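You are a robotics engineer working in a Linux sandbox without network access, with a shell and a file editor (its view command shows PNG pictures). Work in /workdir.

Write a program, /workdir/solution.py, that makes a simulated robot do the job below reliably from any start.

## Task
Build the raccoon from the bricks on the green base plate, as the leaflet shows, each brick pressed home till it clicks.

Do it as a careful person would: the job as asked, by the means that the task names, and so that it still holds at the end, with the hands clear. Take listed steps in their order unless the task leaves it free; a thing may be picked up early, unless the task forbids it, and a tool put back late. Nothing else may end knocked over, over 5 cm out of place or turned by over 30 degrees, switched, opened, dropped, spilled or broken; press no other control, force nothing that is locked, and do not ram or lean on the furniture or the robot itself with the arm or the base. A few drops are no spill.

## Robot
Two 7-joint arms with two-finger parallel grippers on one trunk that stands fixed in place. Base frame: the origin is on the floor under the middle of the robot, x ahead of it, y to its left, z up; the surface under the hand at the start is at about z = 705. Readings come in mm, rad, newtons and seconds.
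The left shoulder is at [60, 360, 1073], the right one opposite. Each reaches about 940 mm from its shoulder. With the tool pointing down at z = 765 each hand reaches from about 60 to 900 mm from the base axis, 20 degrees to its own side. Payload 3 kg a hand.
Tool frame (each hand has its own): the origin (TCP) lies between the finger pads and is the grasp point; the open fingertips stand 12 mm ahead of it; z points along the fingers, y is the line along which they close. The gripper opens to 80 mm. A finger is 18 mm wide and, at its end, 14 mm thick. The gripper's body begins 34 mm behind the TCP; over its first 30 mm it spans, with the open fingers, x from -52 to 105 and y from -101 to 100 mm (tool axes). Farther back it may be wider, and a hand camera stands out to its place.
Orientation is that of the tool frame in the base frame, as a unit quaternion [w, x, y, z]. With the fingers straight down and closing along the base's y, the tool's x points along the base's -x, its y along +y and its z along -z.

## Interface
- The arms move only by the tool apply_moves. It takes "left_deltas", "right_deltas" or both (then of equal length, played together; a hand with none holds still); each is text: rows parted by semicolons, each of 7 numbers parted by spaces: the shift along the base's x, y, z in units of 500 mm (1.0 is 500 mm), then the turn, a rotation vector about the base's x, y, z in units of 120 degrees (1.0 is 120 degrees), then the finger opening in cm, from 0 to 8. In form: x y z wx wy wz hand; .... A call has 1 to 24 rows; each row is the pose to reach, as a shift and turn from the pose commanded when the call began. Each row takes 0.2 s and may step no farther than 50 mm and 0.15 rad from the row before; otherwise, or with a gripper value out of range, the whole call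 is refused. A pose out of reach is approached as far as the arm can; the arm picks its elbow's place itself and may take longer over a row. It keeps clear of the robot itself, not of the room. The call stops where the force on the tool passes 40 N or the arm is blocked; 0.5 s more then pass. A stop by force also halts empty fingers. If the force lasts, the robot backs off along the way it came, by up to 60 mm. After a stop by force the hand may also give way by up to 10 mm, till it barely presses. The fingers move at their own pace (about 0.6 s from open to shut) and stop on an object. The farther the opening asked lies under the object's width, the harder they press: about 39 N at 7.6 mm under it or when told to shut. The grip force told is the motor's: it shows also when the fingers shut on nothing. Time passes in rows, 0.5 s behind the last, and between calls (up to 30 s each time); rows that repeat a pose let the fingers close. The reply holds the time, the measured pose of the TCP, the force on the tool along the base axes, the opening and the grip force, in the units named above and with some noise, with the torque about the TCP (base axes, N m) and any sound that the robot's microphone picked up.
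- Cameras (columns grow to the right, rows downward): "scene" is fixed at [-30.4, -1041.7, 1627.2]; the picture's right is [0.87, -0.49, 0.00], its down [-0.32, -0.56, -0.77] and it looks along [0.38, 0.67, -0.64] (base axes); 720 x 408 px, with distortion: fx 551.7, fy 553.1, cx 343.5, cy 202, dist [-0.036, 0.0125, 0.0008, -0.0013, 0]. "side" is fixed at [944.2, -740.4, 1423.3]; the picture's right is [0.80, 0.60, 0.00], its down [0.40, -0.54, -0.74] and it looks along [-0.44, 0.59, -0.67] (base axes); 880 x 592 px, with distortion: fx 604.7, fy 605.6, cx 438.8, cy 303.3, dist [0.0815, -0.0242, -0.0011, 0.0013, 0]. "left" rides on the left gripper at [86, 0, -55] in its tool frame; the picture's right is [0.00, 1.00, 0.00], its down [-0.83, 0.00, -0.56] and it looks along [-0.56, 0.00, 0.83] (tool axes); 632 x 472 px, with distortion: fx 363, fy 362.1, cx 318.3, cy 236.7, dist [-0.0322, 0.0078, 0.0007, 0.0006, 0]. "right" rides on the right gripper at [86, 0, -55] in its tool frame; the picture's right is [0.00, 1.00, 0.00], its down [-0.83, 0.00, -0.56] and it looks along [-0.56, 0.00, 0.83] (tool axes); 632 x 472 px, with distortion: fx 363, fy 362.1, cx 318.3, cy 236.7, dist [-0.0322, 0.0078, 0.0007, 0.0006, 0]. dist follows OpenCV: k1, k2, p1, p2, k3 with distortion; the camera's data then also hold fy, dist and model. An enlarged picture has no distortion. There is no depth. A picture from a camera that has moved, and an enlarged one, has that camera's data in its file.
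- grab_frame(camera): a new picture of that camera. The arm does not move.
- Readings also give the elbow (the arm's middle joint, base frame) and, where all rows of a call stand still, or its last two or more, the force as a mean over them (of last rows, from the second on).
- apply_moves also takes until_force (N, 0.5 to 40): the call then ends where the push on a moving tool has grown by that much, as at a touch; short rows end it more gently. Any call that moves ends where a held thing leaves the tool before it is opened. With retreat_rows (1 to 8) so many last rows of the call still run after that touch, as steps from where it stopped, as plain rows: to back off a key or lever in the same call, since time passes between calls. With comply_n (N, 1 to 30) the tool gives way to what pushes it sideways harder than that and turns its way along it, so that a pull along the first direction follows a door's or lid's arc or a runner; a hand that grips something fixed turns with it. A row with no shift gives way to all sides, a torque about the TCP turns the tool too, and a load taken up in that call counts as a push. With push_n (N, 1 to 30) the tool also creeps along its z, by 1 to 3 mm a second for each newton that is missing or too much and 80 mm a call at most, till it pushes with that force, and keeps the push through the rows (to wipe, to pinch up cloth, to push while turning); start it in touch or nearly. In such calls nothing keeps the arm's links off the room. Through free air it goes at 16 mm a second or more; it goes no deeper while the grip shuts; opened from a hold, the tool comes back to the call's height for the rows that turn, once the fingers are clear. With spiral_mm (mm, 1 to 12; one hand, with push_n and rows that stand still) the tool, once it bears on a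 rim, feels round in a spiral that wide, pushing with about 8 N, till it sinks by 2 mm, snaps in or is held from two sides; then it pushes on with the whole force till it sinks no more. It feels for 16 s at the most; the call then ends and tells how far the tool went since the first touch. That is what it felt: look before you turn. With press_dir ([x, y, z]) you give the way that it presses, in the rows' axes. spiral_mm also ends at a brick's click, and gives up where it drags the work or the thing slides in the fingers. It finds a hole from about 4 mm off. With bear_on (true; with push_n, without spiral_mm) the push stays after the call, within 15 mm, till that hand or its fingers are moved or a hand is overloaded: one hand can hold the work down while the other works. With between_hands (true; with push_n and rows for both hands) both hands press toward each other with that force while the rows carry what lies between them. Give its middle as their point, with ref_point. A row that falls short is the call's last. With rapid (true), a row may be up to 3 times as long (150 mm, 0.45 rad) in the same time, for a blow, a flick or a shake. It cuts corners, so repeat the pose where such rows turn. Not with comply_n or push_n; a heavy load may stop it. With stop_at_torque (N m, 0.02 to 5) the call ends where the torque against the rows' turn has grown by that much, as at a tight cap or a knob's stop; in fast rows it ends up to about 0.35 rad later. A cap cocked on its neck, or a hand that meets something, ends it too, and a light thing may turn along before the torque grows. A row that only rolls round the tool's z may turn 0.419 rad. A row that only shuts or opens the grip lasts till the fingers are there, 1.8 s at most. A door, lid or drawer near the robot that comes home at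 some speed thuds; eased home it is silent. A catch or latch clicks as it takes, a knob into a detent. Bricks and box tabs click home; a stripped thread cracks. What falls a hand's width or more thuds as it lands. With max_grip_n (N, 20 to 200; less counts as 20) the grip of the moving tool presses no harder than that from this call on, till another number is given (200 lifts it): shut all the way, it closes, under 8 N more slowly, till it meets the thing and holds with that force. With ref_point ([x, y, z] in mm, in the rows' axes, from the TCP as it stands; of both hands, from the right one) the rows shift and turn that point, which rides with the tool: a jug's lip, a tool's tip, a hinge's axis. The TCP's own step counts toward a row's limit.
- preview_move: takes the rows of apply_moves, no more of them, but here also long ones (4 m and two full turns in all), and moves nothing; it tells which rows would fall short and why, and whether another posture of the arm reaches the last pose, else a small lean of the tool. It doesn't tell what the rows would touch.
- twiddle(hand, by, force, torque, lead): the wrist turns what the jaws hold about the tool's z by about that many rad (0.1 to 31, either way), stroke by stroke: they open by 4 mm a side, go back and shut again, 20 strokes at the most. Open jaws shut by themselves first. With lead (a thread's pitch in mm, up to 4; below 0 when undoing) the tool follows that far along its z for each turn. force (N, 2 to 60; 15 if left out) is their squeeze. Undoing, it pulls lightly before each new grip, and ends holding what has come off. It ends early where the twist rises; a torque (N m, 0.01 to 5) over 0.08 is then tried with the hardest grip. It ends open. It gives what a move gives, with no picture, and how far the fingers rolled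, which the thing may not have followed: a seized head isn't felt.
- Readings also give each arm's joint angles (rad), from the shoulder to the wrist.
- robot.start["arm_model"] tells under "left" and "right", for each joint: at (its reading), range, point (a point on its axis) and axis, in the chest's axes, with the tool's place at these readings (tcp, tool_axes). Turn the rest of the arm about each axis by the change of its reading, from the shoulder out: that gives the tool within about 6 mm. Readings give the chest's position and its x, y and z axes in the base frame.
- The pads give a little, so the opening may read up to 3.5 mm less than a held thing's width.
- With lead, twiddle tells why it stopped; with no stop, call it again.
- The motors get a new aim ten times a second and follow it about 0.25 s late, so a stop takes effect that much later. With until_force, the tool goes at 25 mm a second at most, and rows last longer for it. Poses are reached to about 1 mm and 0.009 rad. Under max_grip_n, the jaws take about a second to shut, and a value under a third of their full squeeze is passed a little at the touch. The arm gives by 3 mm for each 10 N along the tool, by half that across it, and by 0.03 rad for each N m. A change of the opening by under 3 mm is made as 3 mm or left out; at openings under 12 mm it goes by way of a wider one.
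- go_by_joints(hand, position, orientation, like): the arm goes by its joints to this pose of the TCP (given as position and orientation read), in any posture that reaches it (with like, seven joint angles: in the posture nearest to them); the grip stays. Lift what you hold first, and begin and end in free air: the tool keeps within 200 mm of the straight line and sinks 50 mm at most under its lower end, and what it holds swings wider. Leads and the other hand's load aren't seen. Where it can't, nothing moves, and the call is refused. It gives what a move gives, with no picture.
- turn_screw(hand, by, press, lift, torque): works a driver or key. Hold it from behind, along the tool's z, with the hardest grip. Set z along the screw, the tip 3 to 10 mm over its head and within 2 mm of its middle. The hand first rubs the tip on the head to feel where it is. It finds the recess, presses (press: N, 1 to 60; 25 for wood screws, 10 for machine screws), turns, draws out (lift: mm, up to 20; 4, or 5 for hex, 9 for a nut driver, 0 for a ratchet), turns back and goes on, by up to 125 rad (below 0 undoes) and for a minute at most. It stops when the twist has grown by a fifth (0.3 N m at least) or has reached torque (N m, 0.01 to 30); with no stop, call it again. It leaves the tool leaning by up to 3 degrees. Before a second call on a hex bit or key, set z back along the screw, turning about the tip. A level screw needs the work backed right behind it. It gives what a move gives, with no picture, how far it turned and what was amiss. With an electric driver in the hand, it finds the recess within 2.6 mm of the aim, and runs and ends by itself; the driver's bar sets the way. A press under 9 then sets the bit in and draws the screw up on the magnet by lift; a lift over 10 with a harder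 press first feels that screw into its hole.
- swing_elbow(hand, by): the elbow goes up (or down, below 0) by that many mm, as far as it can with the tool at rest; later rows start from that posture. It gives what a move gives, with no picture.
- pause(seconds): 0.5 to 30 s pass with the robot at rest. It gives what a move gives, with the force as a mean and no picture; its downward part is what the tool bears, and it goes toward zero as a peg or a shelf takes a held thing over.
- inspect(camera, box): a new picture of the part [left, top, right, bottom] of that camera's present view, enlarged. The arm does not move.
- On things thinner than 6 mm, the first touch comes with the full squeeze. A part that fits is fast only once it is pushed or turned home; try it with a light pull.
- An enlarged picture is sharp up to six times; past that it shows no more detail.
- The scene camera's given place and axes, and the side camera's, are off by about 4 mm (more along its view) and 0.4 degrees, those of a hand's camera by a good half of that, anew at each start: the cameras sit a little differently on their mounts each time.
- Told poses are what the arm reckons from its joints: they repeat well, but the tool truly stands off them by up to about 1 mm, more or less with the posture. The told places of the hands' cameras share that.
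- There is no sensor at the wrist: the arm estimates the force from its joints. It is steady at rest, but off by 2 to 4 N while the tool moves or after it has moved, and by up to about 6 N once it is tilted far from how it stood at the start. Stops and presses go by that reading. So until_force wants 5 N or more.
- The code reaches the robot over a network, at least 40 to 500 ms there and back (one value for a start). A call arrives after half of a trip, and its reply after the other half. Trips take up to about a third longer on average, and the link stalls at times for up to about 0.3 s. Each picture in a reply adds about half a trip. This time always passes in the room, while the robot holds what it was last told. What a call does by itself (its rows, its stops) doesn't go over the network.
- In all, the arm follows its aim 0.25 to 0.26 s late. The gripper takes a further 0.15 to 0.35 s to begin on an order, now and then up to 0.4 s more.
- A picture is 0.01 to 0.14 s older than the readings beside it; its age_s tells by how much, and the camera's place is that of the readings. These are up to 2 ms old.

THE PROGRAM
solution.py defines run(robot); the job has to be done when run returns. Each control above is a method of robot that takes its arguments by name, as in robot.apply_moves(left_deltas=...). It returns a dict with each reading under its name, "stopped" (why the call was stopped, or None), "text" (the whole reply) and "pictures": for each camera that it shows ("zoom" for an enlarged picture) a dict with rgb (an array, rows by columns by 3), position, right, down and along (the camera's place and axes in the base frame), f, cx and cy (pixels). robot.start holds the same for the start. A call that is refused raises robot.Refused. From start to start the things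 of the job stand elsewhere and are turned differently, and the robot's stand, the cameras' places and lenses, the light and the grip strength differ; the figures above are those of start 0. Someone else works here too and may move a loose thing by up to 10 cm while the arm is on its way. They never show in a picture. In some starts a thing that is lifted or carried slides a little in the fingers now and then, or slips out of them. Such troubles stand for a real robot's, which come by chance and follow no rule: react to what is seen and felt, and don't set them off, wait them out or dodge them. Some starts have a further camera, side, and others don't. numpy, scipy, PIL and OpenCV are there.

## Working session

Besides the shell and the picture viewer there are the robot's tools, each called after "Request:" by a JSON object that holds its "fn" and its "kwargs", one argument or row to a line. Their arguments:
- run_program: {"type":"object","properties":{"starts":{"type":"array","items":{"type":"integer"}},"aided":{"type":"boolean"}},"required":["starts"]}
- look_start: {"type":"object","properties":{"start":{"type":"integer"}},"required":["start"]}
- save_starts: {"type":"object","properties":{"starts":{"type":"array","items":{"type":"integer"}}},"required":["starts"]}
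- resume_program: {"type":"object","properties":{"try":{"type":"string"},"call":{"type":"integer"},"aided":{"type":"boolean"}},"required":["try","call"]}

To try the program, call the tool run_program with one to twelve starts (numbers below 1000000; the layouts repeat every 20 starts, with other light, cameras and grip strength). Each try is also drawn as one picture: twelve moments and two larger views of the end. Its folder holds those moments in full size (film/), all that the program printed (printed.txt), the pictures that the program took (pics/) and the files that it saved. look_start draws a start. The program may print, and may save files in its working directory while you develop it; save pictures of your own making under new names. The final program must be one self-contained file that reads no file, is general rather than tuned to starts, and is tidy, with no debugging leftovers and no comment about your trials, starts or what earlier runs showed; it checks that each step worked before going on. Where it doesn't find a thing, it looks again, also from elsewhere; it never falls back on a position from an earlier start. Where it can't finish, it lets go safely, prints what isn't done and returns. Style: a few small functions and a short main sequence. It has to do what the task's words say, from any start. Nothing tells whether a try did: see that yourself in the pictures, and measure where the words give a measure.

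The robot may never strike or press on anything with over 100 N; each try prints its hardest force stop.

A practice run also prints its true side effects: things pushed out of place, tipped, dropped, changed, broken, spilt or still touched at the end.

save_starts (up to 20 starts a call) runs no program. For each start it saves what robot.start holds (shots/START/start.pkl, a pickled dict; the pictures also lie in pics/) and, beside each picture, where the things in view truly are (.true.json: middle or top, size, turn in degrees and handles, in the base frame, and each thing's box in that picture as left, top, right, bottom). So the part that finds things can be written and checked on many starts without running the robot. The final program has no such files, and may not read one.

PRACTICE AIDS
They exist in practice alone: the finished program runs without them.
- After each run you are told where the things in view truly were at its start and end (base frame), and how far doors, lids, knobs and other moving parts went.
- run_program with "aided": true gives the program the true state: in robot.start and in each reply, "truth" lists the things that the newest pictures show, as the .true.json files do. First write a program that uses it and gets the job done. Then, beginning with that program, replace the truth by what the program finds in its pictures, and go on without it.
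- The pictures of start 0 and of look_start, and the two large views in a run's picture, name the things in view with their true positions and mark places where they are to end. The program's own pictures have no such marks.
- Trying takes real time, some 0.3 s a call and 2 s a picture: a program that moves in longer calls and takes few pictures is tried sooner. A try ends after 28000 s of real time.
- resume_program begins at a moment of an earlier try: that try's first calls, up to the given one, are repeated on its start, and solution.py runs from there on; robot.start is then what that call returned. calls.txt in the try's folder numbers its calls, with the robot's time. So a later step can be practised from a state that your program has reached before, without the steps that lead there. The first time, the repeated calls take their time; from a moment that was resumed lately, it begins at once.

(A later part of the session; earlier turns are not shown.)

View /workdir/dev/leaf0.png

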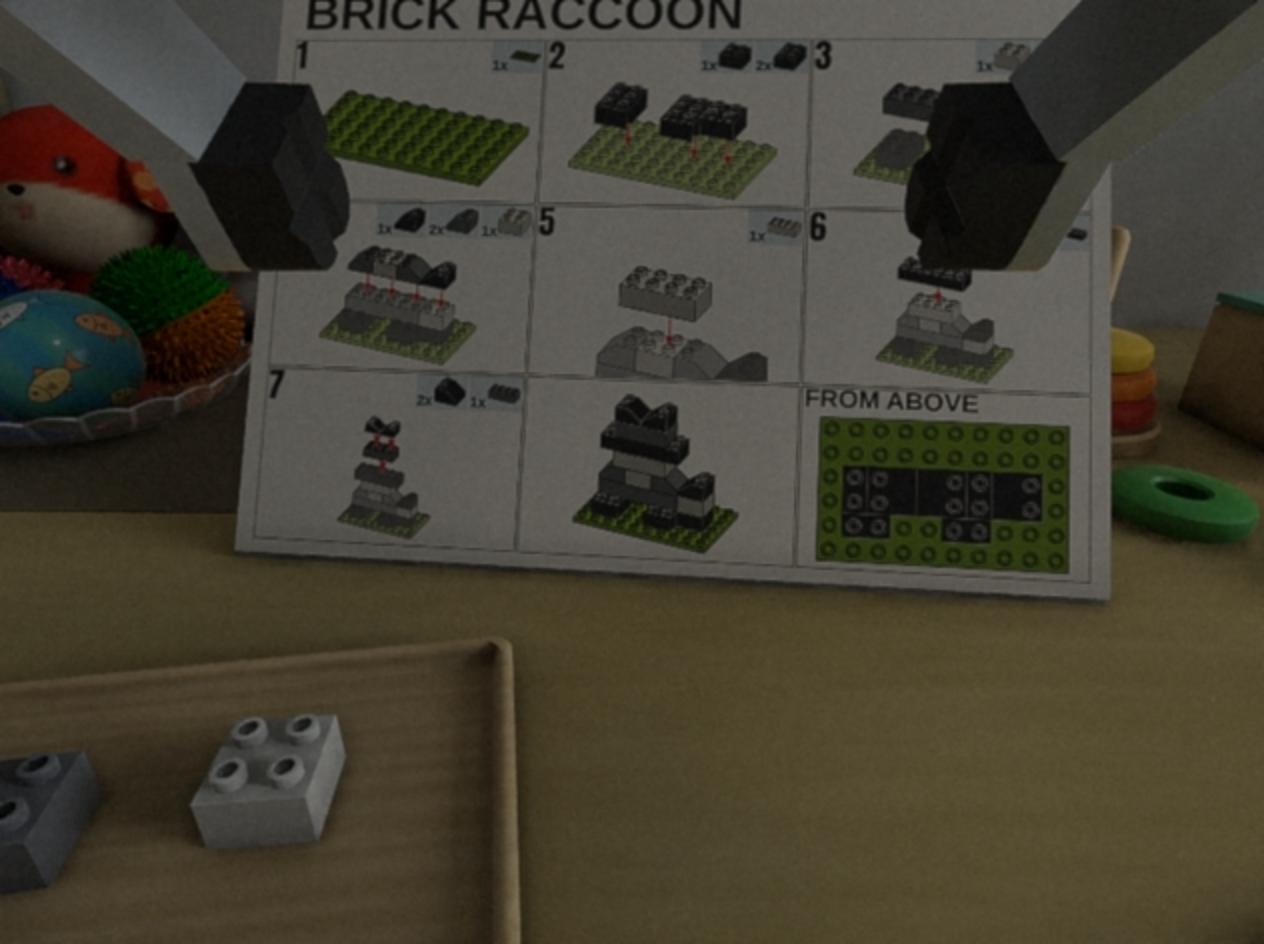

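View /workdir/dev/leaf.png

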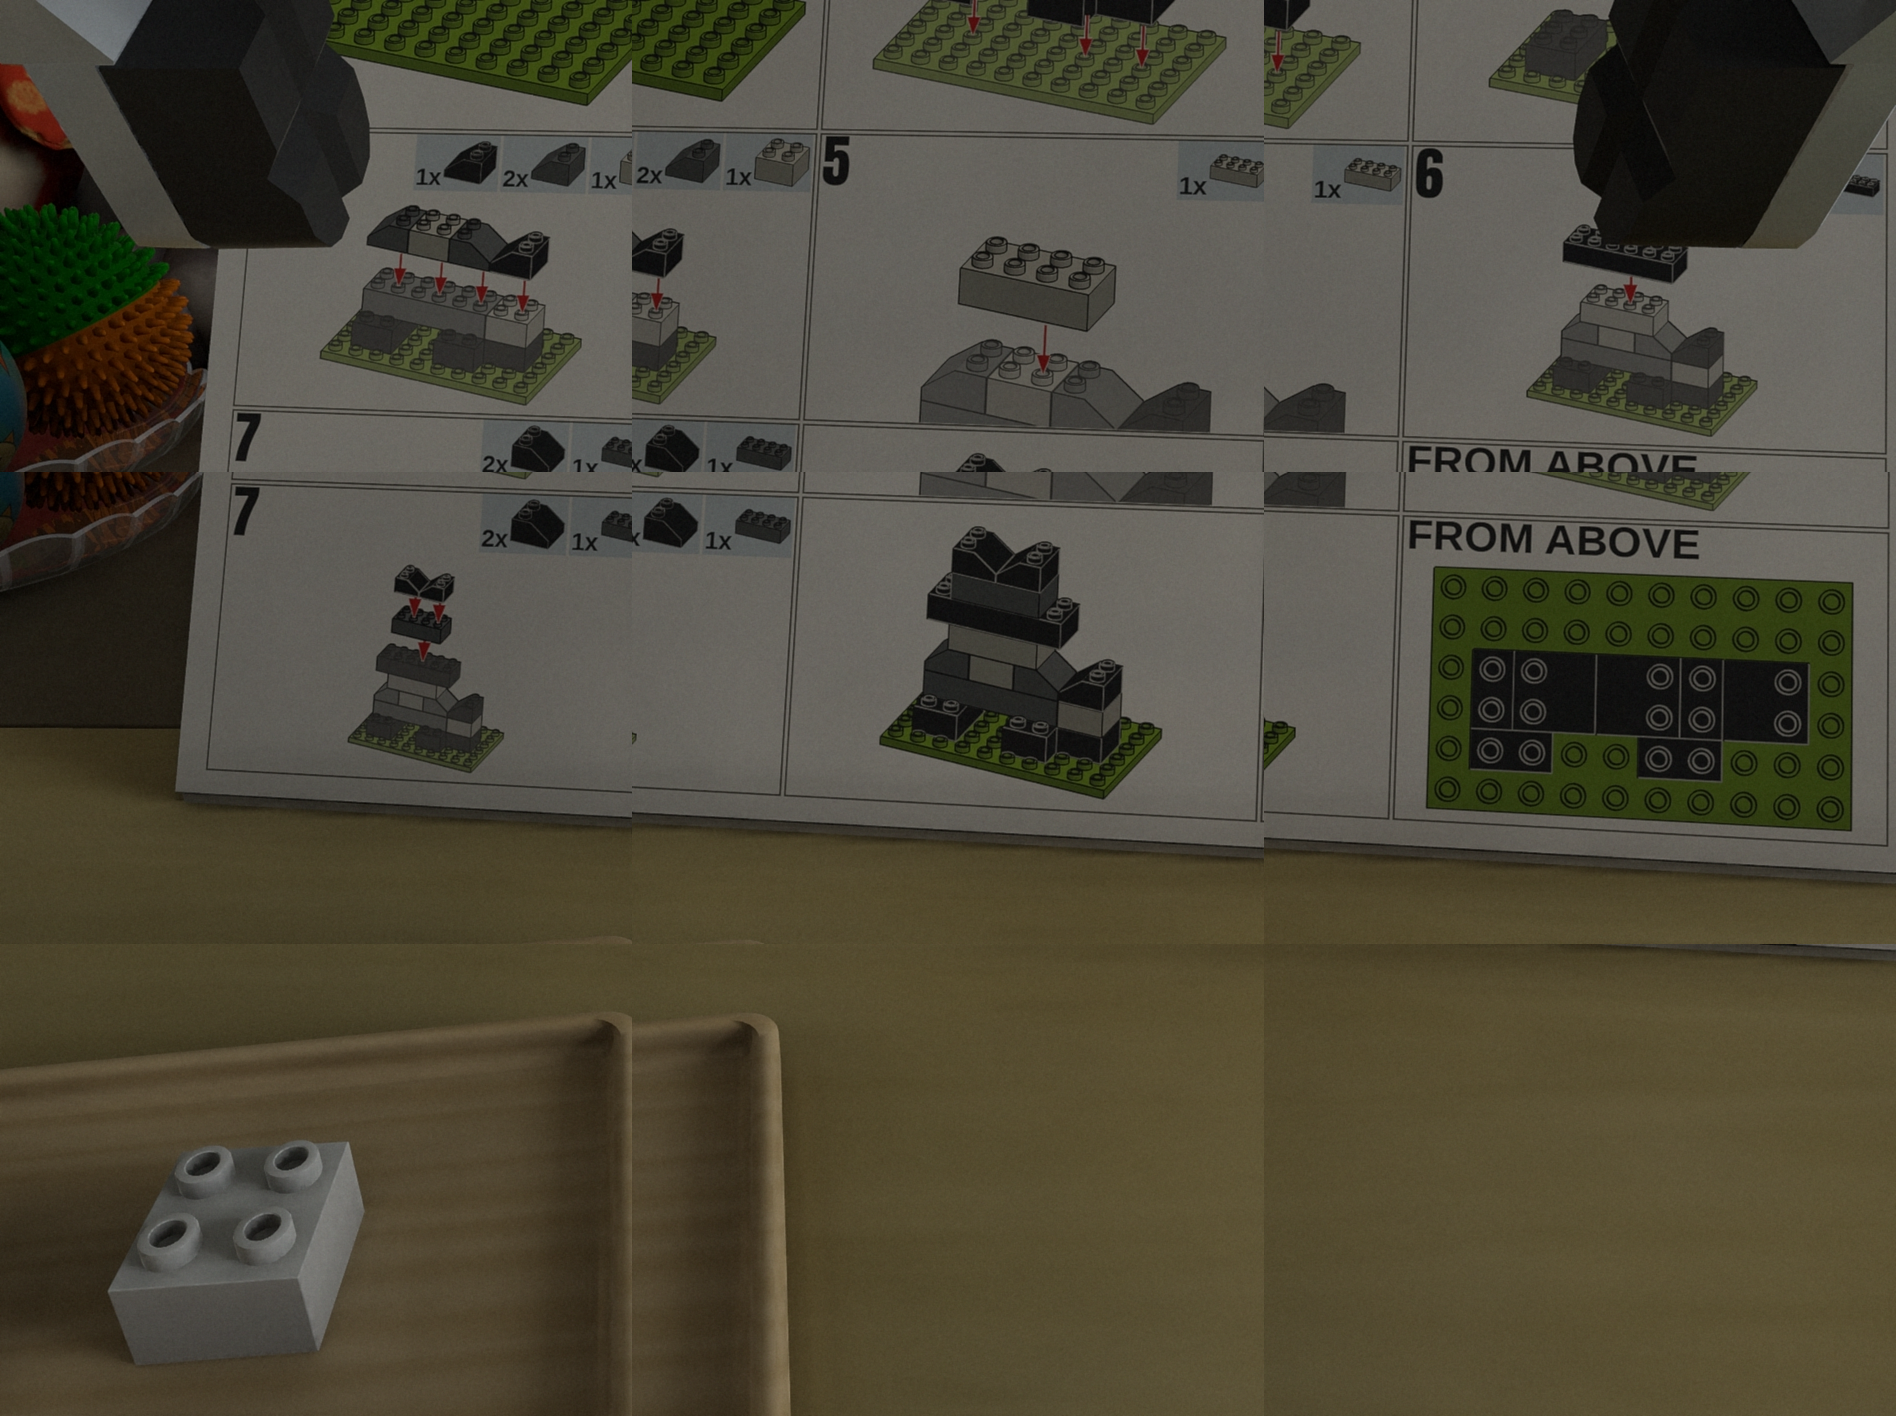

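```bash
cd /workdir
python3 -c "
import cv2,numpy as np
ims=[cv2.resize(cv2.imread(f'shots/{s}/pics/000_right.png')[::-1,::-1],(395,295),interpolation=cv2.INTER_AREA) for s in range(20)]
cv2.imwrite('dev/a.jpg',np.vstack([np.hstack(ims[i:i+4]) for i in range(0,20,4)]))
"
python3 - <<'E'
import json,glob,numpy as np
for s in range(20):
    T={}
    for f in glob.glob(f'/workdir/shots/{s}/pics/*.true.json'):
        for t in json.load(open(f))['things']:
            T[(t['name'],tuple(t['centre']))]=t
    B=[t for k,t in T.items() if 'brick' in k[0]]
    P=[t for k,t in T.items() if 'plate' in k[0]][0]
    c=np.array([b['centre'] for b in B]); p=np.array(P['centre'])
    L=c[c[:,1]>p[1]]; R=c[c[:,1]<p[1]]
    D=np.linalg.norm(c[:,None]-c[None],axis=2)+np.eye(14)*999
    print(s,p[:2],'L',len(L),L.min(0),L.max(0),'R',R.min(0),R.max(0),'mind %.0f'%D.min(), 'plate dist %.0f'%np.linalg.norm(c-p,axis=1).min())
E
```

```text
0 [ 500. -199.] L 7 [452. 107. 723.] [617. 278. 723.] R [ 434. -568.  723.] [ 606. -357.  723.] mind 58 plate dist 172
1 [ 429. -176.] L 7 [370.  51. 723.] [515. 225. 723.] R [ 336. -694.  717.] [ 527. -446.  723.] mind 57 plate dist 242
2 [453. -64.] L 7 [399. 143. 723.] [544. 317. 723.] R [ 413. -533.  717.] [ 593. -255.  723.] mind 62 plate dist 217
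3 [488.  44.] L 7 [466. 251. 723.] [618. 424. 723.] R [ 439. -449.  723.] [ 611. -249.  723.] mind 58 plate dist 237
4 [ 492. -162.] L 7 [464. 128. 723.] [618. 301. 723.] R [ 433. -535.  723.] [ 595. -365.  723.] mind 62 plate dist 205
5 [ 381. -199.] L 7 [296. -20. 723.] [453. 153. 723.] R [ 308. -633.  717.] [ 452. -394.  723.] mind 63 plate dist 188
6 [ 342. -138.] L 7 [301. 119. 723.] [469. 289. 723.] R [ 300. -643.  717.] [ 469. -366.  723.] mind 59 plate dist 232
7 [ 396. -165.] L 7 [301.  59. 723.] [449. 233. 723.] R [ 304. -572.  723.] [ 463. -375.  723.] mind 61 plate dist 218
8 [ 319. -172.] L 7 [280.  64. 723.] [425. 238. 723.] R [ 292. -641.  717.] [ 466. -392.  723.] mind 53 plate dist 228
9 [446. -80.] L 7 [367. 115. 723.] [514. 289. 723.] R [ 347. -462.  723.] [ 534. -282.  723.] mind 55 plate dist 206
10 [372. -15.] L 7 [342. 193. 723.] [495. 366. 723.] R [ 347. -529.  717.] [ 506. -256.  723.] mind 66 plate dist 236
11 [416. -97.] L 7 [382.  86. 723.] [529. 260. 723.] R [ 403. -560.  723.] [ 581. -370.  723.] mind 55 plate dist 214
12 [374.  -1.] L 7 [350. 195. 723.] [496. 369. 723.] R [ 354. -451.  723.] [ 523. -263.  723.] mind 66 plate dist 230
13 [310. -35.] L 7 [316. 181. 723.] [468. 354. 723.] R [ 283. -485.  717.] [ 473. -206.  723.] mind 67 plate dist 208
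14 [ 471. -140.] L 7 [371.  84. 723.] [516. 258. 723.] R [ 333. -583.  723.] [ 520. -383.  723.] mind 69 plate dist 229
15 [ 472. -107.] L 7 [429. 101. 723.] [574. 275. 723.] R [ 431. -587.  717.] [ 606. -306.  723.] mind 62 plate dist 220
16 [ 439. -105.] L 7 [396. 159. 723.] [548. 332. 723.] R [ 397. -469.  723.] [ 574. -320.  723.] mind 60 plate dist 219
17 [349.   9.] L 7 [325. 227. 723.] [471. 401. 723.] R [ 294. -437.  723.] [ 486. -242.  723.] mind 67 plate dist 250
18 [ 497. -132.] L 7 [402.  86. 723.] [552. 260. 723.] R [ 390. -632.  717.] [ 582. -356.  723.] mind 64 plate dist 224
19 [365. -59.] L 7 [295. 148. 723.] [440. 322. 723.] R [ 314. -467.  723.] [ 459. -270.  723.] mind 60 plate dist 216
```

View /workdir/dev/a.jpg

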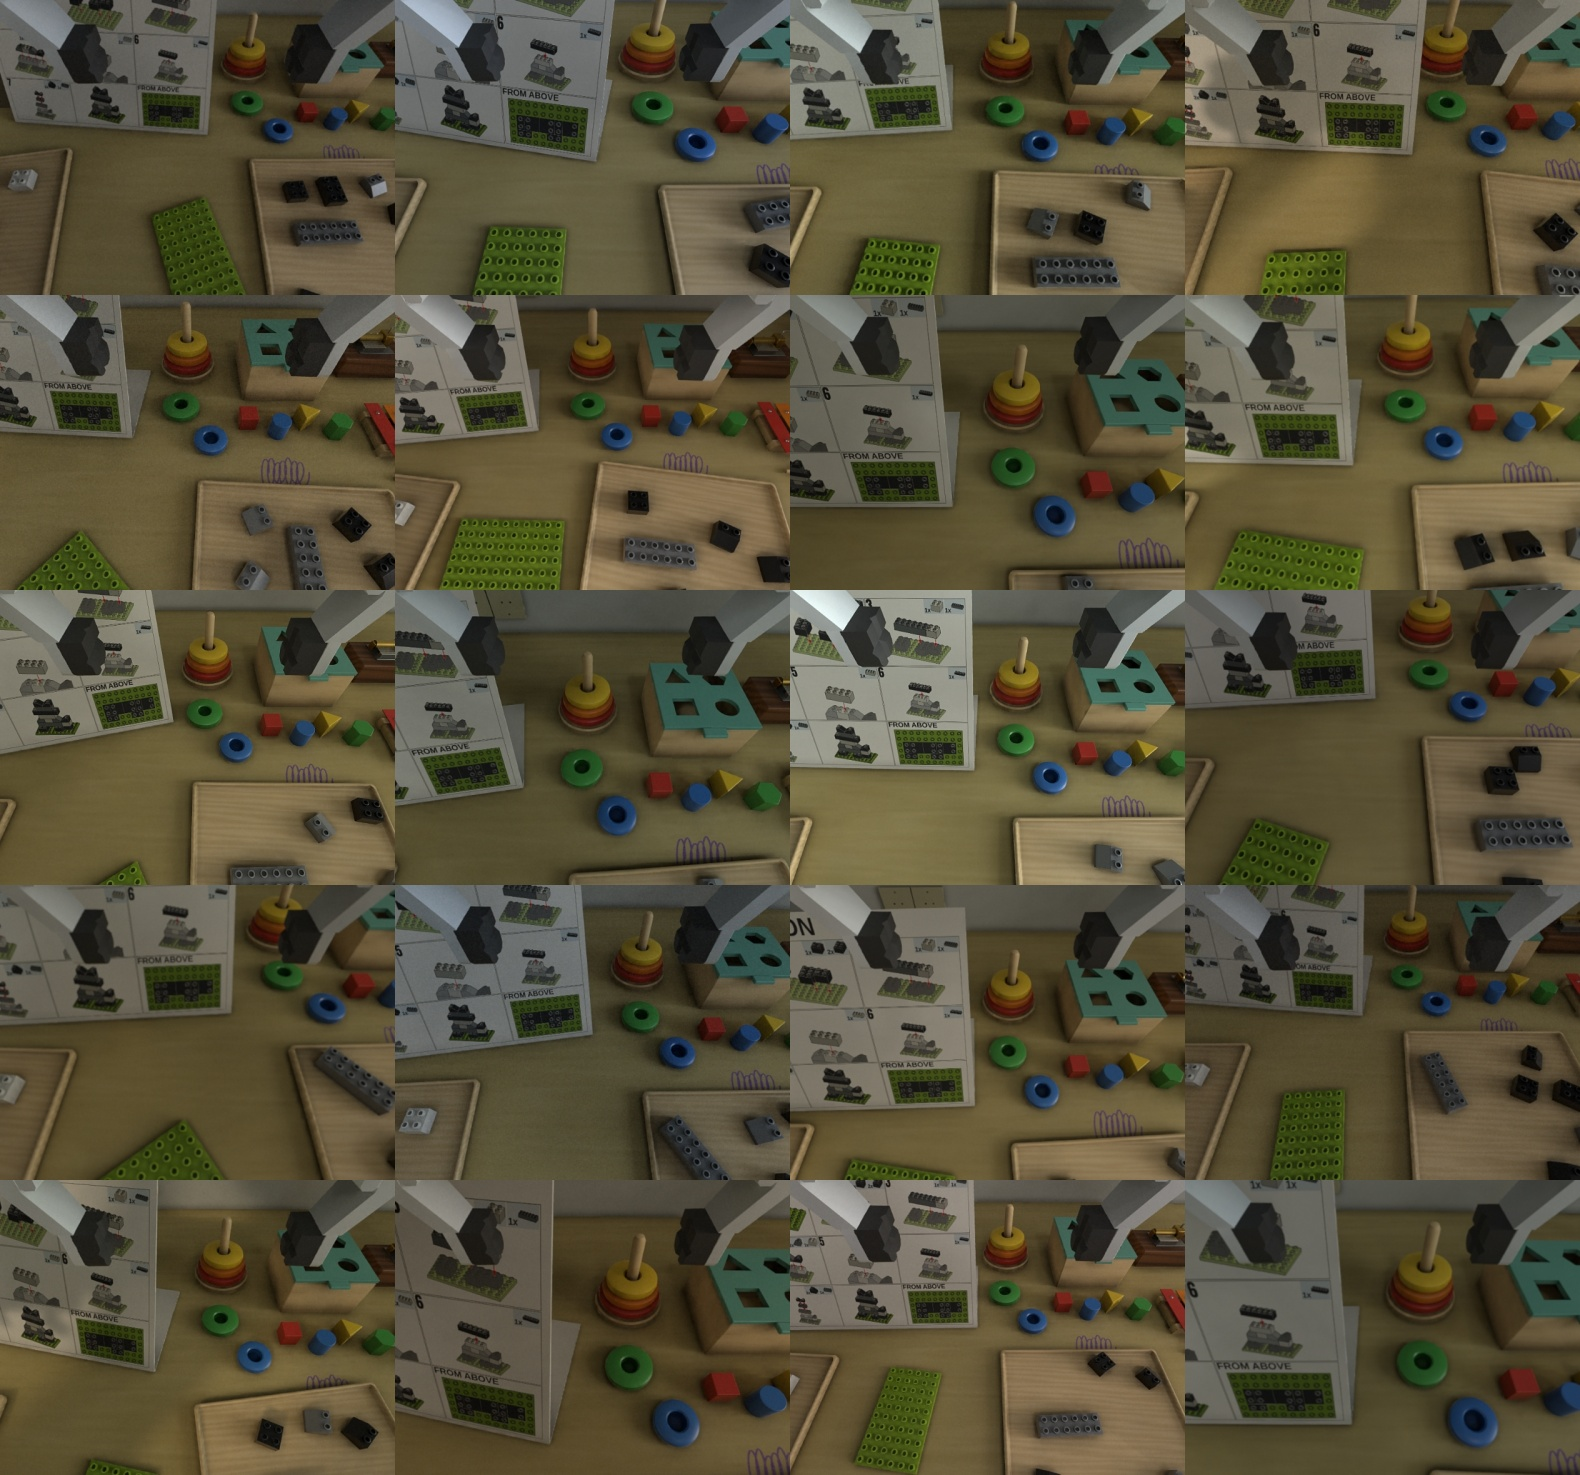

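```bash
cd /workdir; python3 - <<'E'
import pickle,numpy as np
from scipy.spatial.transform import Rotation as Rot
np.set_printoptions(precision=3,suppress=True,linewidth=200)
for s in range(0,20):
    st=pickle.load(open(f'shots/{s}/start.pkl','rb'))
    for h in ('left','right')[s%2:s%2+1]:
        q=st[h+'_orientation']; R=Rot.from_quat([*q[1:],q[0]]).as_matrix(); c=st['pictures'][h]
        print(s,h,R.T@(c['position']-st[h+'_position']),R.T@c['along'],c['f'],c['cx'],c['cy'],c['rgb'].shape,c['dist'][:2],c['model'])
E
cat > dev/motion0.py <<'E'
import numpy as np, cv2, pickle
from scipy.spatial.transform import Rotation as Rot
np.set_printoptions(precision=2,suppress=True,linewidth=200)
DOWN=np.diag([-1.,1,-1])
def Rz(a): return Rot.from_rotvec([0,0,a]).as_matrix()
def Ry(a): return Rot.from_rotvec([0,a,0]).as_matrix()
def q2R(q): return Rot.from_quat([q[1],q[2],q[3],q[0]]).as_matrix()
def wrap(a): return (a+np.pi)%(2*np.pi)-np.pi
class Arm:
    def __init__(s,robot,name):
        s.r=robot; s.n=name; s.read(robot.start); s.g=s.opening
    def read(s,o):
        s.o=o; s.p=np.array(o[s.n+'_position'],float); s.R=q2R(o[s.n+'_orientation']); s.opening=o[s.n+'_opening']; s.F=np.array(o[s.n+'_ft_force'])
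    def go(s,p=None,R=None,g=None,step=45,hold=0,tag='',**kw):
        p=s.p if p is None else np.array(p,float); R=s.R if R is None else R
        if g is not None: s.g=g
        while True:
            d=p-s.p; w=Rot.from_matrix(R@s.R.T).as_rotvec()
            n=max(1,int(np.ceil(max(np.linalg.norm(d)/step,np.linalg.norm(w)/0.14))))
            m=min(n,24-hold)
            fr=[i/n for i in range(1,m+1)]+([1]*hold if m==n else [])
            rows=';'.join(' '.join('%.6f'%v for v in [*(d*f/500),*(w*f/np.radians(120)),min(8,s.g/10)]) for f in fr)
            o=s.r.apply_moves(**{s.n+'_deltas':rows},**kw); s.read(o)
            extra={k:v for k,v in o.items() if not k.startswith(('left','right','chest')) and k not in ('text','truth','pictures') and v is not None}
            print(s.n,tag,'p',s.p,'err',s.p-p,np.degrees(Rot.from_matrix(s.R@R.T).as_rotvec()),'F',s.F,'T',o[s.n+'_torque'],'op',s.opening,o[s.n+'_gripper_force'],extra)
            if o['stopped'] or m==n: return o
E
cat dev/motion0.py > solution.py; cat >> solution.py <<'E'
def run(robot):
    a=Arm(robot,'right')
    T=robot.start['truth']
    T=T['things'] if isinstance(T,dict) else T
    plate=[t for t in T if 'plate' in t['name']][0]
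    py=np.radians(plate['yaw']+180); pc=np.array(plate['centre'])
    for name,u,v,layer,turn,mode in (('black two-by-three brick',16,-8,0,90,0),('black two-by-two brick',48,0,0,0,1),('grey two-by-six brick',16,0,1,0,2)):
        b=[t for t in T if t['name']==name and t['centre'][1]<-200][0]
        c=np.array(b['centre']); y=np.radians((b['yaw']+45)%180-45); z=b['foot_top_z'][0]
        R=Rz(y)@DOWN
        a.go([c[0],c[1],900],R,50,tag='over')
        a.go([c[0],c[1],z+70],R,50,tag='hover')
        robot.grab_frame(camera='right')
        a.go([c[0],c[1],z+15],R,step=15,tag='down')
        a.go([c[0],c[1],z+15],R,step=15,tag='fix')
        a.go(g=0,tag='shut')
        robot.grab_frame(camera='right')
        a.go([c[0],c[1],850],R,tag='lift')
        t=pc+Rz(py)@[u,v,0]; t[2]=711.5+19.2*layer+15
        R=Rz(wrap(py+np.radians(turn)))@DOWN
        a.go([t[0],t[1],850],R,tag='carry')
        a.go(t+[0,0,15],R,tag='hover')
        for i in range(3): a.go(t+[0,0,15],R,tag='fix')
        robot.grab_frame(camera='right')
        if mode==0:
            a.go(t+[0,0,7],R,tag='near')
            for i in range(18):
                o=a.go(a.p-[0,0,1],hold=2,tag='step')
                if 'click' in o['text'] or o['stopped']: print(o['text']); break
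        elif mode==1:
            o=a.go(t-[0,0,2],R,step=2,until_force=6,tag='touch')
            o=a.go(hold=12,push_n=30,tag='push'); print(o['text'])
        else:
            o=a.go(t-[0,0,2],R,step=2,until_force=6,tag='touch')
            o=a.go(hold=12,push_n=30,spiral_mm=3,tag='spiral'); print(o['text'])
        a.go(hold=2,tag='rest')
        robot.grab_frame(camera='right')
        a.go(g=44,tag='open')
        a.go(t+[0,0,60],R,tag='up')
        o=robot.grab_frame(camera='right')
        print([(t['name'],t['centre'],t['yaw'],t['tilt'],t['foot_top_z']) for t in o['truth']])
        a.go(t+[0,0,150],R,tag='up')
E
```

```text
0 left [ 84.717   0.169 -53.761] [-0.563 -0.001  0.827] 363.0 318.3 236.7 (472, 632, 3) [-0.032  0.008] radial
1 right [ 84.9   0.1 -55.7] [-0.562  0.001  0.827] 363.0 318.3 236.7 (472, 632, 3) [-0.032  0.008] radial
2 left [ 86.3   0.3 -53.9] [-0.563  0.     0.827] 363.0 318.3 236.7 (472, 632, 3) [-0.032  0.008] radial
3 right [ 85.11   -0.41  -55.129] [-0.564  0.002  0.826] 363.0 318.3 236.7 (472, 632, 3) [-0.032  0.008] radial
4 left [ 85.692  -0.671 -53.671] [-0.561  0.     0.828] 363.0 318.3 236.7 (472, 632, 3) [-0.032  0.008] radial
5 right [ 85.1  -0.8 -55.5] [-0.563  0.     0.826] 363.0 318.3 236.7 (472, 632, 3) [-0.032  0.008] radial
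6 left [ 84.9  -0.1 -53.8] [-0.563 -0.001  0.827] 363.0 318.3 236.7 (472, 632, 3) [-0.032  0.008] radial
7 right [ 86.5    -0.235 -55.5  ] [-0.562 -0.001  0.827] 363.0 318.3 236.7 (472, 632, 3) [-0.032  0.008] radial
8 left [ 85.7  -0.8 -53.8] [-0.561  0.001  0.828] 363.0 318.3 236.7 (472, 632, 3) [-0.032  0.008] radial
9 right [ 86.2  -0.5 -55.1] [-0.562  0.001  0.827] 363.0 318.3 236.7 (472, 632, 3) [-0.032  0.008] radial
10 left [ 86.    0.8 -53.8] [-0.562 -0.002  0.827] 363.0 318.3 236.7 (472, 632, 3) [-0.032  0.008] radial
11 right [ 86.389   0.2   -55.573] [-0.561  0.     0.828] 363.0 318.3 236.7 (472, 632, 3) [-0.032  0.008] radial
12 left [ 85.909  -0.536 -53.827] [-0.562 -0.001  0.827] 363.0 318.3 236.7 (472, 632, 3) [-0.032  0.008] radial
13 right [ 86.3  -0.9 -55.5] [-0.562 -0.     0.827] 363.0 318.3 236.7 (472, 632, 3) [-0.032  0.008] radial
14 left [ 85.2   0.8 -54. ] [-0.561 -0.001  0.828] 363.0 318.3 236.7 (472, 632, 3) [-0.032  0.008] radial
15 right [ 84.801  -0.43  -55.5  ] [-0.562 -0.     0.827] 363.0 318.3 236.7 (472, 632, 3) [-0.032  0.008] radial
16 left [ 85.408   0.708 -53.928] [-0.563  0.001  0.826] 363.0 318.3 236.7 (472, 632, 3) [-0.032  0.008] radial
17 right [ 86.289  -0.6   -55.573] [-0.561  0.001  0.828] 363.0 318.3 236.7 (472, 632, 3) [-0.032  0.008] radial
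18 left [ 84.808   0.03  -53.93 ] [-0.563 -0.     0.826] 363.0 318.3 236.7 (472, 632, 3) [-0.032  0.008] radial
19 right [ 85.199   0.67  -55.   ] [-0.563 -0.     0.826] 363.0 318.3 236.7 (472, 632, 3) [-0.032  0.008] radial
```

Request:
{"fn": "run_program", "kwargs": {
  "starts": [0],
  "aided": true
}}

```text
start 0: the program crashed; ended at 44 s after 38 calls; force stops 0; side effects: none; picture: runs/003_start0/film.png
truly, at the start (base frame, mm): light green base plate middle [500.0, -199.0, 710.0], turned -160.0 degrees; black two-by-three brick middle [535.0, 159.0, 723.0], turned 101.0 degrees; black two-by-three brick middle [597.0, -432.0, 723.0], turned -176.0 degrees; black two-by-two brick middle [596.0, -369.0, 723.0], turned 94.0 degrees; grey two-by-six brick middle [526.0, -401.0, 723.0], turned 92.0 degrees; white two-by-two brick middle [617.0, 107.0, 723.0], turned 95.0 degrees; white two-by-two brick middle [586.0, 278.0, 723.0], turned 96.0 degrees; grey two-by-two sloped brick middle [606.0, -514.0, 723.0], turned -161.0 degrees; grey two-by-two sloped brick middle [445.0, -568.0, 723.0], turned 147.0 degrees; black two-by-two sloped brick middle [468.0, 120.0, 723.0], turned 101.0 degrees; white two-by-four brick middle [518.0, 250.0, 723.0], turned -79.0 degrees; black two-by-six brick middle [452.0, 229.0, 723.0], turned -81.0 degrees; grey two-by-four brick middle [598.0, 193.0, 723.0], turned 100.0 degrees; black two-by-two sloped brick middle [553.0, -538.0, 723.0], turned -105.0 degrees; black two-by-two sloped brick middle [434.0, -357.0, 723.0], turned -19.0 degrees; wooden play tray middle [539.0, 172.0, 712.0], turned -81.0 degrees
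truly, at the end (base frame, mm): light green base plate middle [500.0, -199.0, 710.0], turned -160.0 degrees; black two-by-three brick middle [535.0, 159.0, 723.0], turned 101.0 degrees; black two-by-three brick middle [518.0, -201.0, 725.0], turned -70.0 degrees; black two-by-two brick middle [596.0, -369.0, 723.0], turned 94.0 degrees; grey two-by-six brick middle [526.0, -401.0, 723.0], turned 92.0 degrees; white two-by-two brick middle [617.0, 107.0, 723.0], turned 95.0 degrees; white two-by-two brick middle [586.0, 278.0, 723.0], turned 96.0 degrees; grey two-by-two sloped brick middle [606.0, -514.0, 723.0], turned -161.0 degrees; grey two-by-two sloped brick middle [445.0, -568.0, 723.0], turned 147.0 degrees; black two-by-two sloped brick middle [468.0, 120.0, 723.0], turned 101.0 degrees; white two-by-four brick middle [518.0, 250.0, 723.0], turned -79.0 degrees; black two-by-six brick middle [452.0, 229.0, 723.0], turned -81.0 degrees; grey two-by-four brick middle [598.0, 193.0, 723.0], turned 100.0 degrees; black two-by-two sloped brick middle [553.0, -538.0, 723.0], turned -105.0 degrees; black two-by-two sloped brick middle [434.0, -357.0, 723.0], turned -19.0 degrees; left birch drawer middle [531.0, -156.0, 591.0], slid to 0.0 (shut 0.0, open 304.0)
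truly, parts that move: left birch drawer slides from 0 (shut) to 304 (open) mm: 0 at the start, 0 to 0 on the way, 0 at the end
time': 24.8}
right step p [ 519.2 -201.7  730.8] err [0.3 0.1 1. ] [ 0.09 -0.07  0.  ] F [-0.1  0.2  9.3] T [-0.07, 0.09, -0.1] op 31.0 39.3 {'time': 26.0}
right step p [ 519.5 -201.7  730.6] err [0.3 0.  0.8] [ 0.09 -0.07  0.  ] F [-0.3  0.3 11.8] T [-0.11, 0.0, -0.1] op 31.0 39.2 {'time': 27.3}
right step p [ 519.6 -201.7  730.6] err [0.1 0.  1. ] [-0.16 -0.03 -0.  ] F [-1.8 -1.6 14.2] T [0.15, 0.06, -0.07] op 31.0 38.7 {'time': 28.5}
right step p [ 519.8 -201.4  728.5] err [ 0.2  0.3 -1.1] [-0.06  0.32  0.09] F [-0.2 -0.4 11.3] T [0.11, 0.18, -0.04] op 31.0 39.0 {'time': 29.7}
right step p [ 519.8 -201.4  728.4] err [0.  0.  0.9] [0. 0. 0.] F [-1.1 -1.5 14. ] T [0.05, 0.22, -0.05] op 31.0 38.7 {'time': 31.0}
right step p [ 519.8 -201.4  728.4] err [0. 0. 1.] [0. 0. 0.] F [-2.1 -1.9 16.4] T [-0.01, 0.22, -0.03] op 31.0 39.1 {'time': 32.2}
right step p [ 519.8 -201.4  728.4] err [0. 0. 1.] [0. 0. 0.] F [-2.8 -2.2 19.2] T [-0.03, 0.24, -0.05] op 31.0 38.8 {'time': 33.5}
right step p [ 519.8 -201.4  728.4] err [0. 0. 1.] [0. 0. 0.] F [-3.6 -2.5 21.8] T [-0.05, 0.26, -0.03] op 31.0 38.8 {'time': 34.7}
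right step p [ 519.8 -201.4  728.4] err [0. 0. 1.] [0. 0. 0.] F [-4.5 -2.8 24.4] T [-0.05, 0.28, -0.04] op 31.0 39.2 {'time': 36.0}
right step p [ 519.8 -201.4  728.4] err [0. 0. 1.] [0. 0. 0.] F [-5.4 -3.1 27. ] T [-0.03, 0.3, -0.03] op 31.0 38.9 {'time': 37.2}
right step p [ 519.8 -201.4  728.4] err [0. 0. 1.] [0. 0. 0.] F [-6.1 -3.4 29.5] T [-0.04, 0.3, -0.04] op 31.0 38.8 {'time': 38.4}
right step p [ 519.8 -201.4  728.4] err [0. 0. 1.] [0. 0. 0.] F [-7.1 -3.7 32.2] T [-0.07, 0.32, -0.04] op 31.0 39.3 {'time': 39.7}
right rest p [ 519.8 -201.4  728.4] err [0. 0. 0.] [0. 0. 0.] F [-7.  -3.8 32.1] T [-0.06, 0.32, -0.04] op 31.0 38.7 {'time': 40.9}
right open p [ 519.9 -201.5  728.5] err [ 0.1 -0.1  0.1] [0. 0. 0.] F [ 1.1 -0.4  0.2] T [0.04, 0.26, -0.07] op 44.1 0.0 {'time': 43.0}
right up p [ 515.5 -201.3  773.1] err [ -2.27  -0.25 -13.4 ] [ 0.    0.   -0.21] F [ 0.5 -0.9  0. ] T [0.1, 0.15, -0.08] op 44.1 0.1 {'time': 44.0}
Traceback (most recent call last):
  File "solution.py", line 67, in run
    print([(t['name'],t['centre'],t['yaw'],t['tilt'],t['foot_top_z']) for t in o['truth']])
                                  ~^^^^^^^
KeyError: 'yaw'
```

```bash
cd /workdir; d=$(ls -d runs/* | tail -1); grep -v -E '^(left_|right_|chest|right joints)' $d/printed.txt | cut -c1-330; ls $d/pics/*.png
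```

```text
right over p [ 596.9 -432.4  900.3] err [-0.1 -0.4  0.3] [ 0.12 -0.11 -0.22] F [0.3 0.7 0. ] T [-0.14, 0.17, 0.01] op 49.9 0.1 {'time': 2.0}
right hover p [ 596.6 -431.6  780.8] err [-0.4  0.4 -0.2] [ 0.   -0.11  0.24] F [0.1 0.8 0.8] T [-0.02, 0.17, -0.03] op 49.9 0.0 {'time': 3.3}
right down p [ 597.4 -432.8  726.1] err [ 0.4 -0.8  0.1] [-0.    0.11  0.24] F [0.3 0.3 0. ] T [-0.01, 0.27, -0.04] op 49.9 0.1 {'time': 4.9}
right fix p [ 597.2 -431.2  726.2] err [0.2 0.8 0.2] [-0.    0.11 -0.33] F [ 1.3  0.3 -0.4] T [0.0, 0.32, -0.03] op 49.9 0.0 {'time': 5.8}
right shut p [ 597.2 -431.3  726.2] err [ 0.  -0.1  0. ] [0. 0. 0.] F [ 1.3  0.1 -0.4] T [0.03, 0.31, -0.04] op 31.0 39.1 {'time': 7.5}
right lift p [ 596.4 -432.4  849.5] err [-0.6 -0.4 -0.5] [-0.12  0.23  0.13] F [ 1.3 -0.1 -1.3] T [0.1, 0.29, -0.15] op 31.0 38.3 {'time': 9.0}
right carry p [ 518.4 -200.2  850.6] err [0.63 0.85 0.6 ] [ 0.16  0.03 -0.3 ] F [ 1.2 -1.   0.2] T [0.23, 0.07, -0.08] op 31.0 38.8 {'time': 12.5}
right hover p [ 517.4 -201.2  741. ] err [-0.37 -0.15 -0.5 ] [ 0.09 -0.07  0.2 ] F [ 1.4 -0.3  0. ] T [0.09, 0.41, -0.02] op 31.0 39.0 {'time': 13.7}
right fix p [ 518.5 -201.7  741.2] err [ 0.73 -0.65 -0.3 ] [ 0.09 -0.07  0.2 ] F [ 1.1 -1.2 -0.2] T [0.15, 0.37, -0.04] op 31.0 38.6 {'time': 14.6}
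right fix p [ 517.6 -200.3  741.7] err [-0.17  0.75  0.2 ] [-0.28  0.2  -0.21] F [ 0.7 -0.9  0.9] T [0.17, 0.26, -0.09] op 31.0 39.1 {'time': 15.4}
right fix p [ 517.4 -200.3  741.9] err [-0.37  0.75  0.4 ] [ 0.25 -0.04 -0.21] F [0.2 0.3 0.3] T [0.07, 0.26, -0.11] op 31.0 39.4 {'time': 16.3}
right near p [ 517.9 -202.1  733.5] err [ 0.13 -1.05  0.  ] [-0.19  0.13  0.36] F [0.9 0.1 0.5] T [0.06, 0.26, -0.05] op 31.0 38.7 {'time': 17.3}
right step p [ 518.  -202.2  732.5] err [ 0.1 -0.1  0. ] [0. 0. 0.] F [ 0.3 -0.4  0. ] T [0.14, 0.21, -0.02] op 31.0 38.8 {'time': 18.6}
right step p [ 517.7 -202.3  731.5] err [-0.3 -0.1  0. ] [0. 0. 0.] F [0.7 0.3 0.1] T [0.06, 0.22, -0.04] op 31.0 39.1 {'time': 19.8}
right step p [ 518.3 -202.   730.7] err [0.6 0.3 0.2] [0. 0. 0.] F [1.1 0.2 1.4] T [0.09, 0.26, -0.06] op 31.0 38.9 {'time': 21.1}
right step p [ 518.3 -202.   730.7] err [0. 0. 1.] [0. 0. 0.] F [0.4 0.  3.4] T [0.07, 0.24, -0.08] op 31.0 38.9 {'time': 22.3}
right step p [ 518.4 -202.   730.7] err [0.1 0.  1. ] [-0.07 -0.09  0.  ] F [-0.4 -0.2  5.7] T [0.06, 0.2, -0.09] op 31.0 39.3 {'time': 23.5}
right step p [ 518.9 -201.8  730.8] err [0.5 0.2 1.1] [ 0.09 -0.48 -0.09] F [ 0.  -1.3  9. ] T [0.28, 0.27, -0.07] op 31.0 38.9 {'time': 24.8}
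right step p [ 519.2 -201.7  730.8] err [0.3 0.1 1. ] [ 0.09 -0.07  0.  ] F [-0.1  0.2  9.3] T [-0.07, 0.09, -0.1] op 31.0 39.3 {'time': 26.0}
right step p [ 519.5 -201.7  730.6] err [0.3 0.  0.8] [ 0.09 -0.07  0.  ] F [-0.3  0.3 11.8] T [-0.11, 0.0, -0.1] op 31.0 39.2 {'time': 27.3}
right step p [ 519.6 -201.7  730.6] err [0.1 0.  1. ] [-0.16 -0.03 -0.  ] F [-1.8 -1.6 14.2] T [0.15, 0.06, -0.07] op 31.0 38.7 {'time': 28.5}
right step p [ 519.8 -201.4  728.5] err [ 0.2  0.3 -1.1] [-0.06  0.32  0.09] F [-0.2 -0.4 11.3] T [0.11, 0.18, -0.04] op 31.0 39.0 {'time': 29.7}
right step p [ 519.8 -201.4  728.4] err [0.  0.  0.9] [0. 0. 0.] F [-1.1 -1.5 14. ] T [0.05, 0.22, -0.05] op 31.0 38.7 {'time': 31.0}
right step p [ 519.8 -201.4  728.4] err [0. 0. 1.] [0. 0. 0.] F [-2.1 -1.9 16.4] T [-0.01, 0.22, -0.03] op 31.0 39.1 {'time': 32.2}
right step p [ 519.8 -201.4  728.4] err [0. 0. 1.] [0. 0. 0.] F [-2.8 -2.2 19.2] T [-0.03, 0.24, -0.05] op 31.0 38.8 {'time': 33.5}
right step p [ 519.8 -201.4  728.4] err [0. 0. 1.] [0. 0. 0.] F [-3.6 -2.5 21.8] T [-0.05, 0.26, -0.03] op 31.0 38.8 {'time': 34.7}
right step p [ 519.8 -201.4  728.4] err [0. 0. 1.] [0. 0. 0.] F [-4.5 -2.8 24.4] T [-0.05, 0.28, -0.04] op 31.0 39.2 {'time': 36.0}
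right step p [ 519.8 -201.4  728.4] err [0. 0. 1.] [0. 0. 0.] F [-5.4 -3.1 27. ] T [-0.03, 0.3, -0.03] op 31.0 38.9 {'time': 37.2}
right step p [ 519.8 -201.4  728.4] err [0. 0. 1.] [0. 0. 0.] F [-6.1 -3.4 29.5] T [-0.04, 0.3, -0.04] op 31.0 38.8 {'time': 38.4}
right step p [ 519.8 -201.4  728.4] err [0. 0. 1.] [0. 0. 0.] F [-7.1 -3.7 32.2] T [-0.07, 0.32, -0.04] op 31.0 39.3 {'time': 39.7}
right rest p [ 519.8 -201.4  728.4] err [0. 0. 0.] [0. 0. 0.] F [-7.  -3.8 32.1] T [-0.06, 0.32, -0.04] op 31.0 38.7 {'time': 40.9}
right open p [ 519.9 -201.5  728.5] err [ 0.1 -0.1  0.1] [0. 0. 0.] F [ 1.1 -0.4  0.2] T [0.04, 0.26, -0.07] op 44.1 0.0 {'time': 43.0}
right up p [ 515.5 -201.3  773.1] err [ -2.27  -0.25 -13.4 ] [ 0.    0.   -0.21] F [ 0.5 -0.9  0. ] T [0.1, 0.15, -0.08] op 44.1 0.1 {'time': 44.0}
Traceback (most recent call last):
  File "solution.py", line 67, in run
    print([(t['name'],t['centre'],t['yaw'],t['tilt'],t['foot_top_z']) for t in o['truth']])
                                  ~^^^^^^^
KeyError: 'yaw'
runs/003_start0/pics/000_left.png
runs/003_start0/pics/000_right.png
runs/003_start0/pics/000_scene.png
runs/003_start0/pics/000_side.png
runs/003_start0/pics/003_right.png
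runs/003_start0/pics/008_right.png
runs/003_start0/pics/016_right.png
runs/003_start0/pics/041_right.png
runs/003_start0/pics/045_right.png
```

```bash
cd /workdir; cat > dev/mont.py <<'E'
import cv2,numpy as np,sys
# mont.py out cols scale gain files...
out,cols,sc,gam=sys.argv[1],int(sys.argv[2]),float(sys.argv[3]),float(sys.argv[4])
ims=[cv2.imread(f) for f in sys.argv[5:]]
h,w=ims[0].shape[:2]; w,h=int(w*sc),int(h*sc)
ims=[cv2.resize(i,(w,h),interpolation=cv2.INTER_AREA if sc<1 else cv2.INTER_CUBIC) for i in ims]
while len(ims)%cols: ims.append(ims[0]*0)
im=np.vstack([np.hstack(ims[i:i+cols]) for i in range(0,len(ims),cols)])
cv2.imwrite(out,(255*(im/255.)**gam).astype('uint8'))
E
d=runs/003_start0/pics; python3 dev/mont.py dev/a.jpg 2 1 0.7 $d/003_right.png $d/008_right.png $d/016_right.png $d/045_right.png; cat $d/016_right.json; cat runs/003_start0/calls.txt | tail -8
```

```text
{"position": [545.4, -281.3, 797.0], "right": [-0.9407, -0.3393, -0.0023], "down": [-0.2812, 0.7758, 0.5649], "along": [-0.1899, 0.532, -0.8252], "f": 363.0, "cx": 318.3, "cy": 236.7, "fy": 362.1, "dist": [-0.0322, 0.0078, 0.0007, 0.0006, 0], "model": "radial", "age_s": 0.049}31 37.2 s apply_moves
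32 38.4 s apply_moves
33 39.7 s apply_moves
34 40.9 s apply_moves
35 41.0 s grab_frame
36 43.0 s apply_moves
37 44.0 s apply_moves
38 44.2 s grab_frame
```

View /workdir/dev/a.jpg

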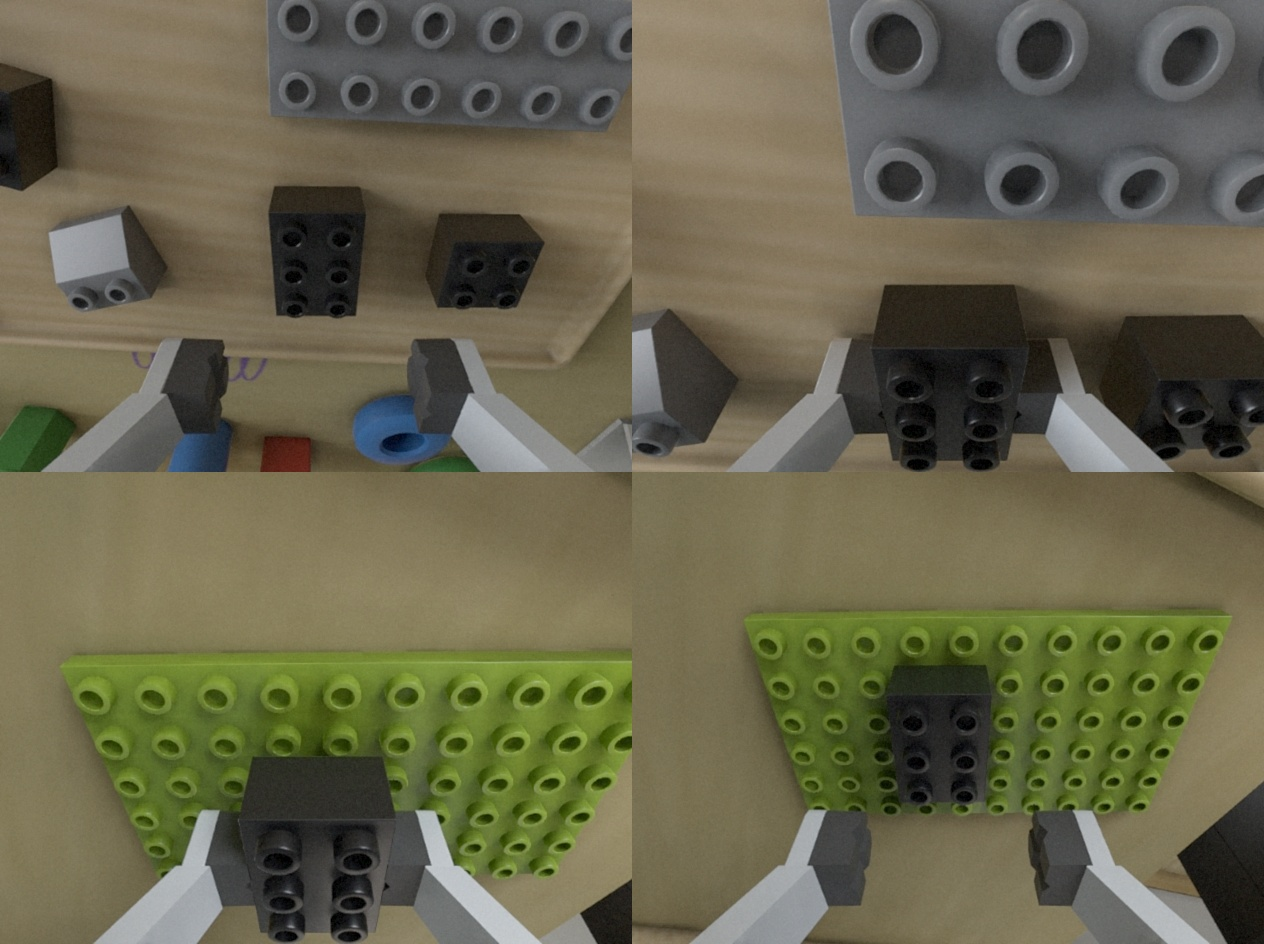

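```bash
cd /workdir; cat dev/motion0.py > solution.py; cat >> solution.py <<'E'
def run(robot):
    a=Arm(robot,'right'); a.g=0
    for i in range(6):
        o=a.go(a.p-[0,0,1],hold=2,tag='step')
        if 'click' in o['text'] or o['stopped']: print(o['text']); break
    a.go(hold=2,tag='rest')
    a.go(g=44,tag='open')
    a.go(a.p+[0,0,60],tag='up')
    o=robot.grab_frame(camera='right')
    print([(t['name'],t['centre'],t.get('yaw'),t.get('tilt'),t.get('foot_top_z')) for t in o['truth']])
    a.go(a.p+[0,0,10],tag='up')
    c=a.p.copy(); R=a.R
    rng=np.random.default_rng(0)
    for d in [[0,0,0]]*2+[[0,.2,0]]*6+[[0,-.2,0]]*8+[[0,1,0]]*3+[[0,-1,0]]*3+[[1,0,0]]*3+[[-1,0,0]]*3+[[.3,0,0]]*5+[[0,0,-3]]*4+[[0,0,3]]*4+[[0,10,0]]*2+[[0,-10,0]]*2+[[0,0,-10],[0,0,10]]*3:
        c=c+d
        rows=' '.join('%.6f'%v for v in [*(np.array(d)/500),0,0,0,4.4])
        o=robot.apply_moves(right_deltas=rows); a.read(o)
        print(d,a.p-c,np.degrees(Rot.from_matrix(a.R@R.T).as_rotvec()),o['right_joint angles'])
E
```

```text
(no output)
```

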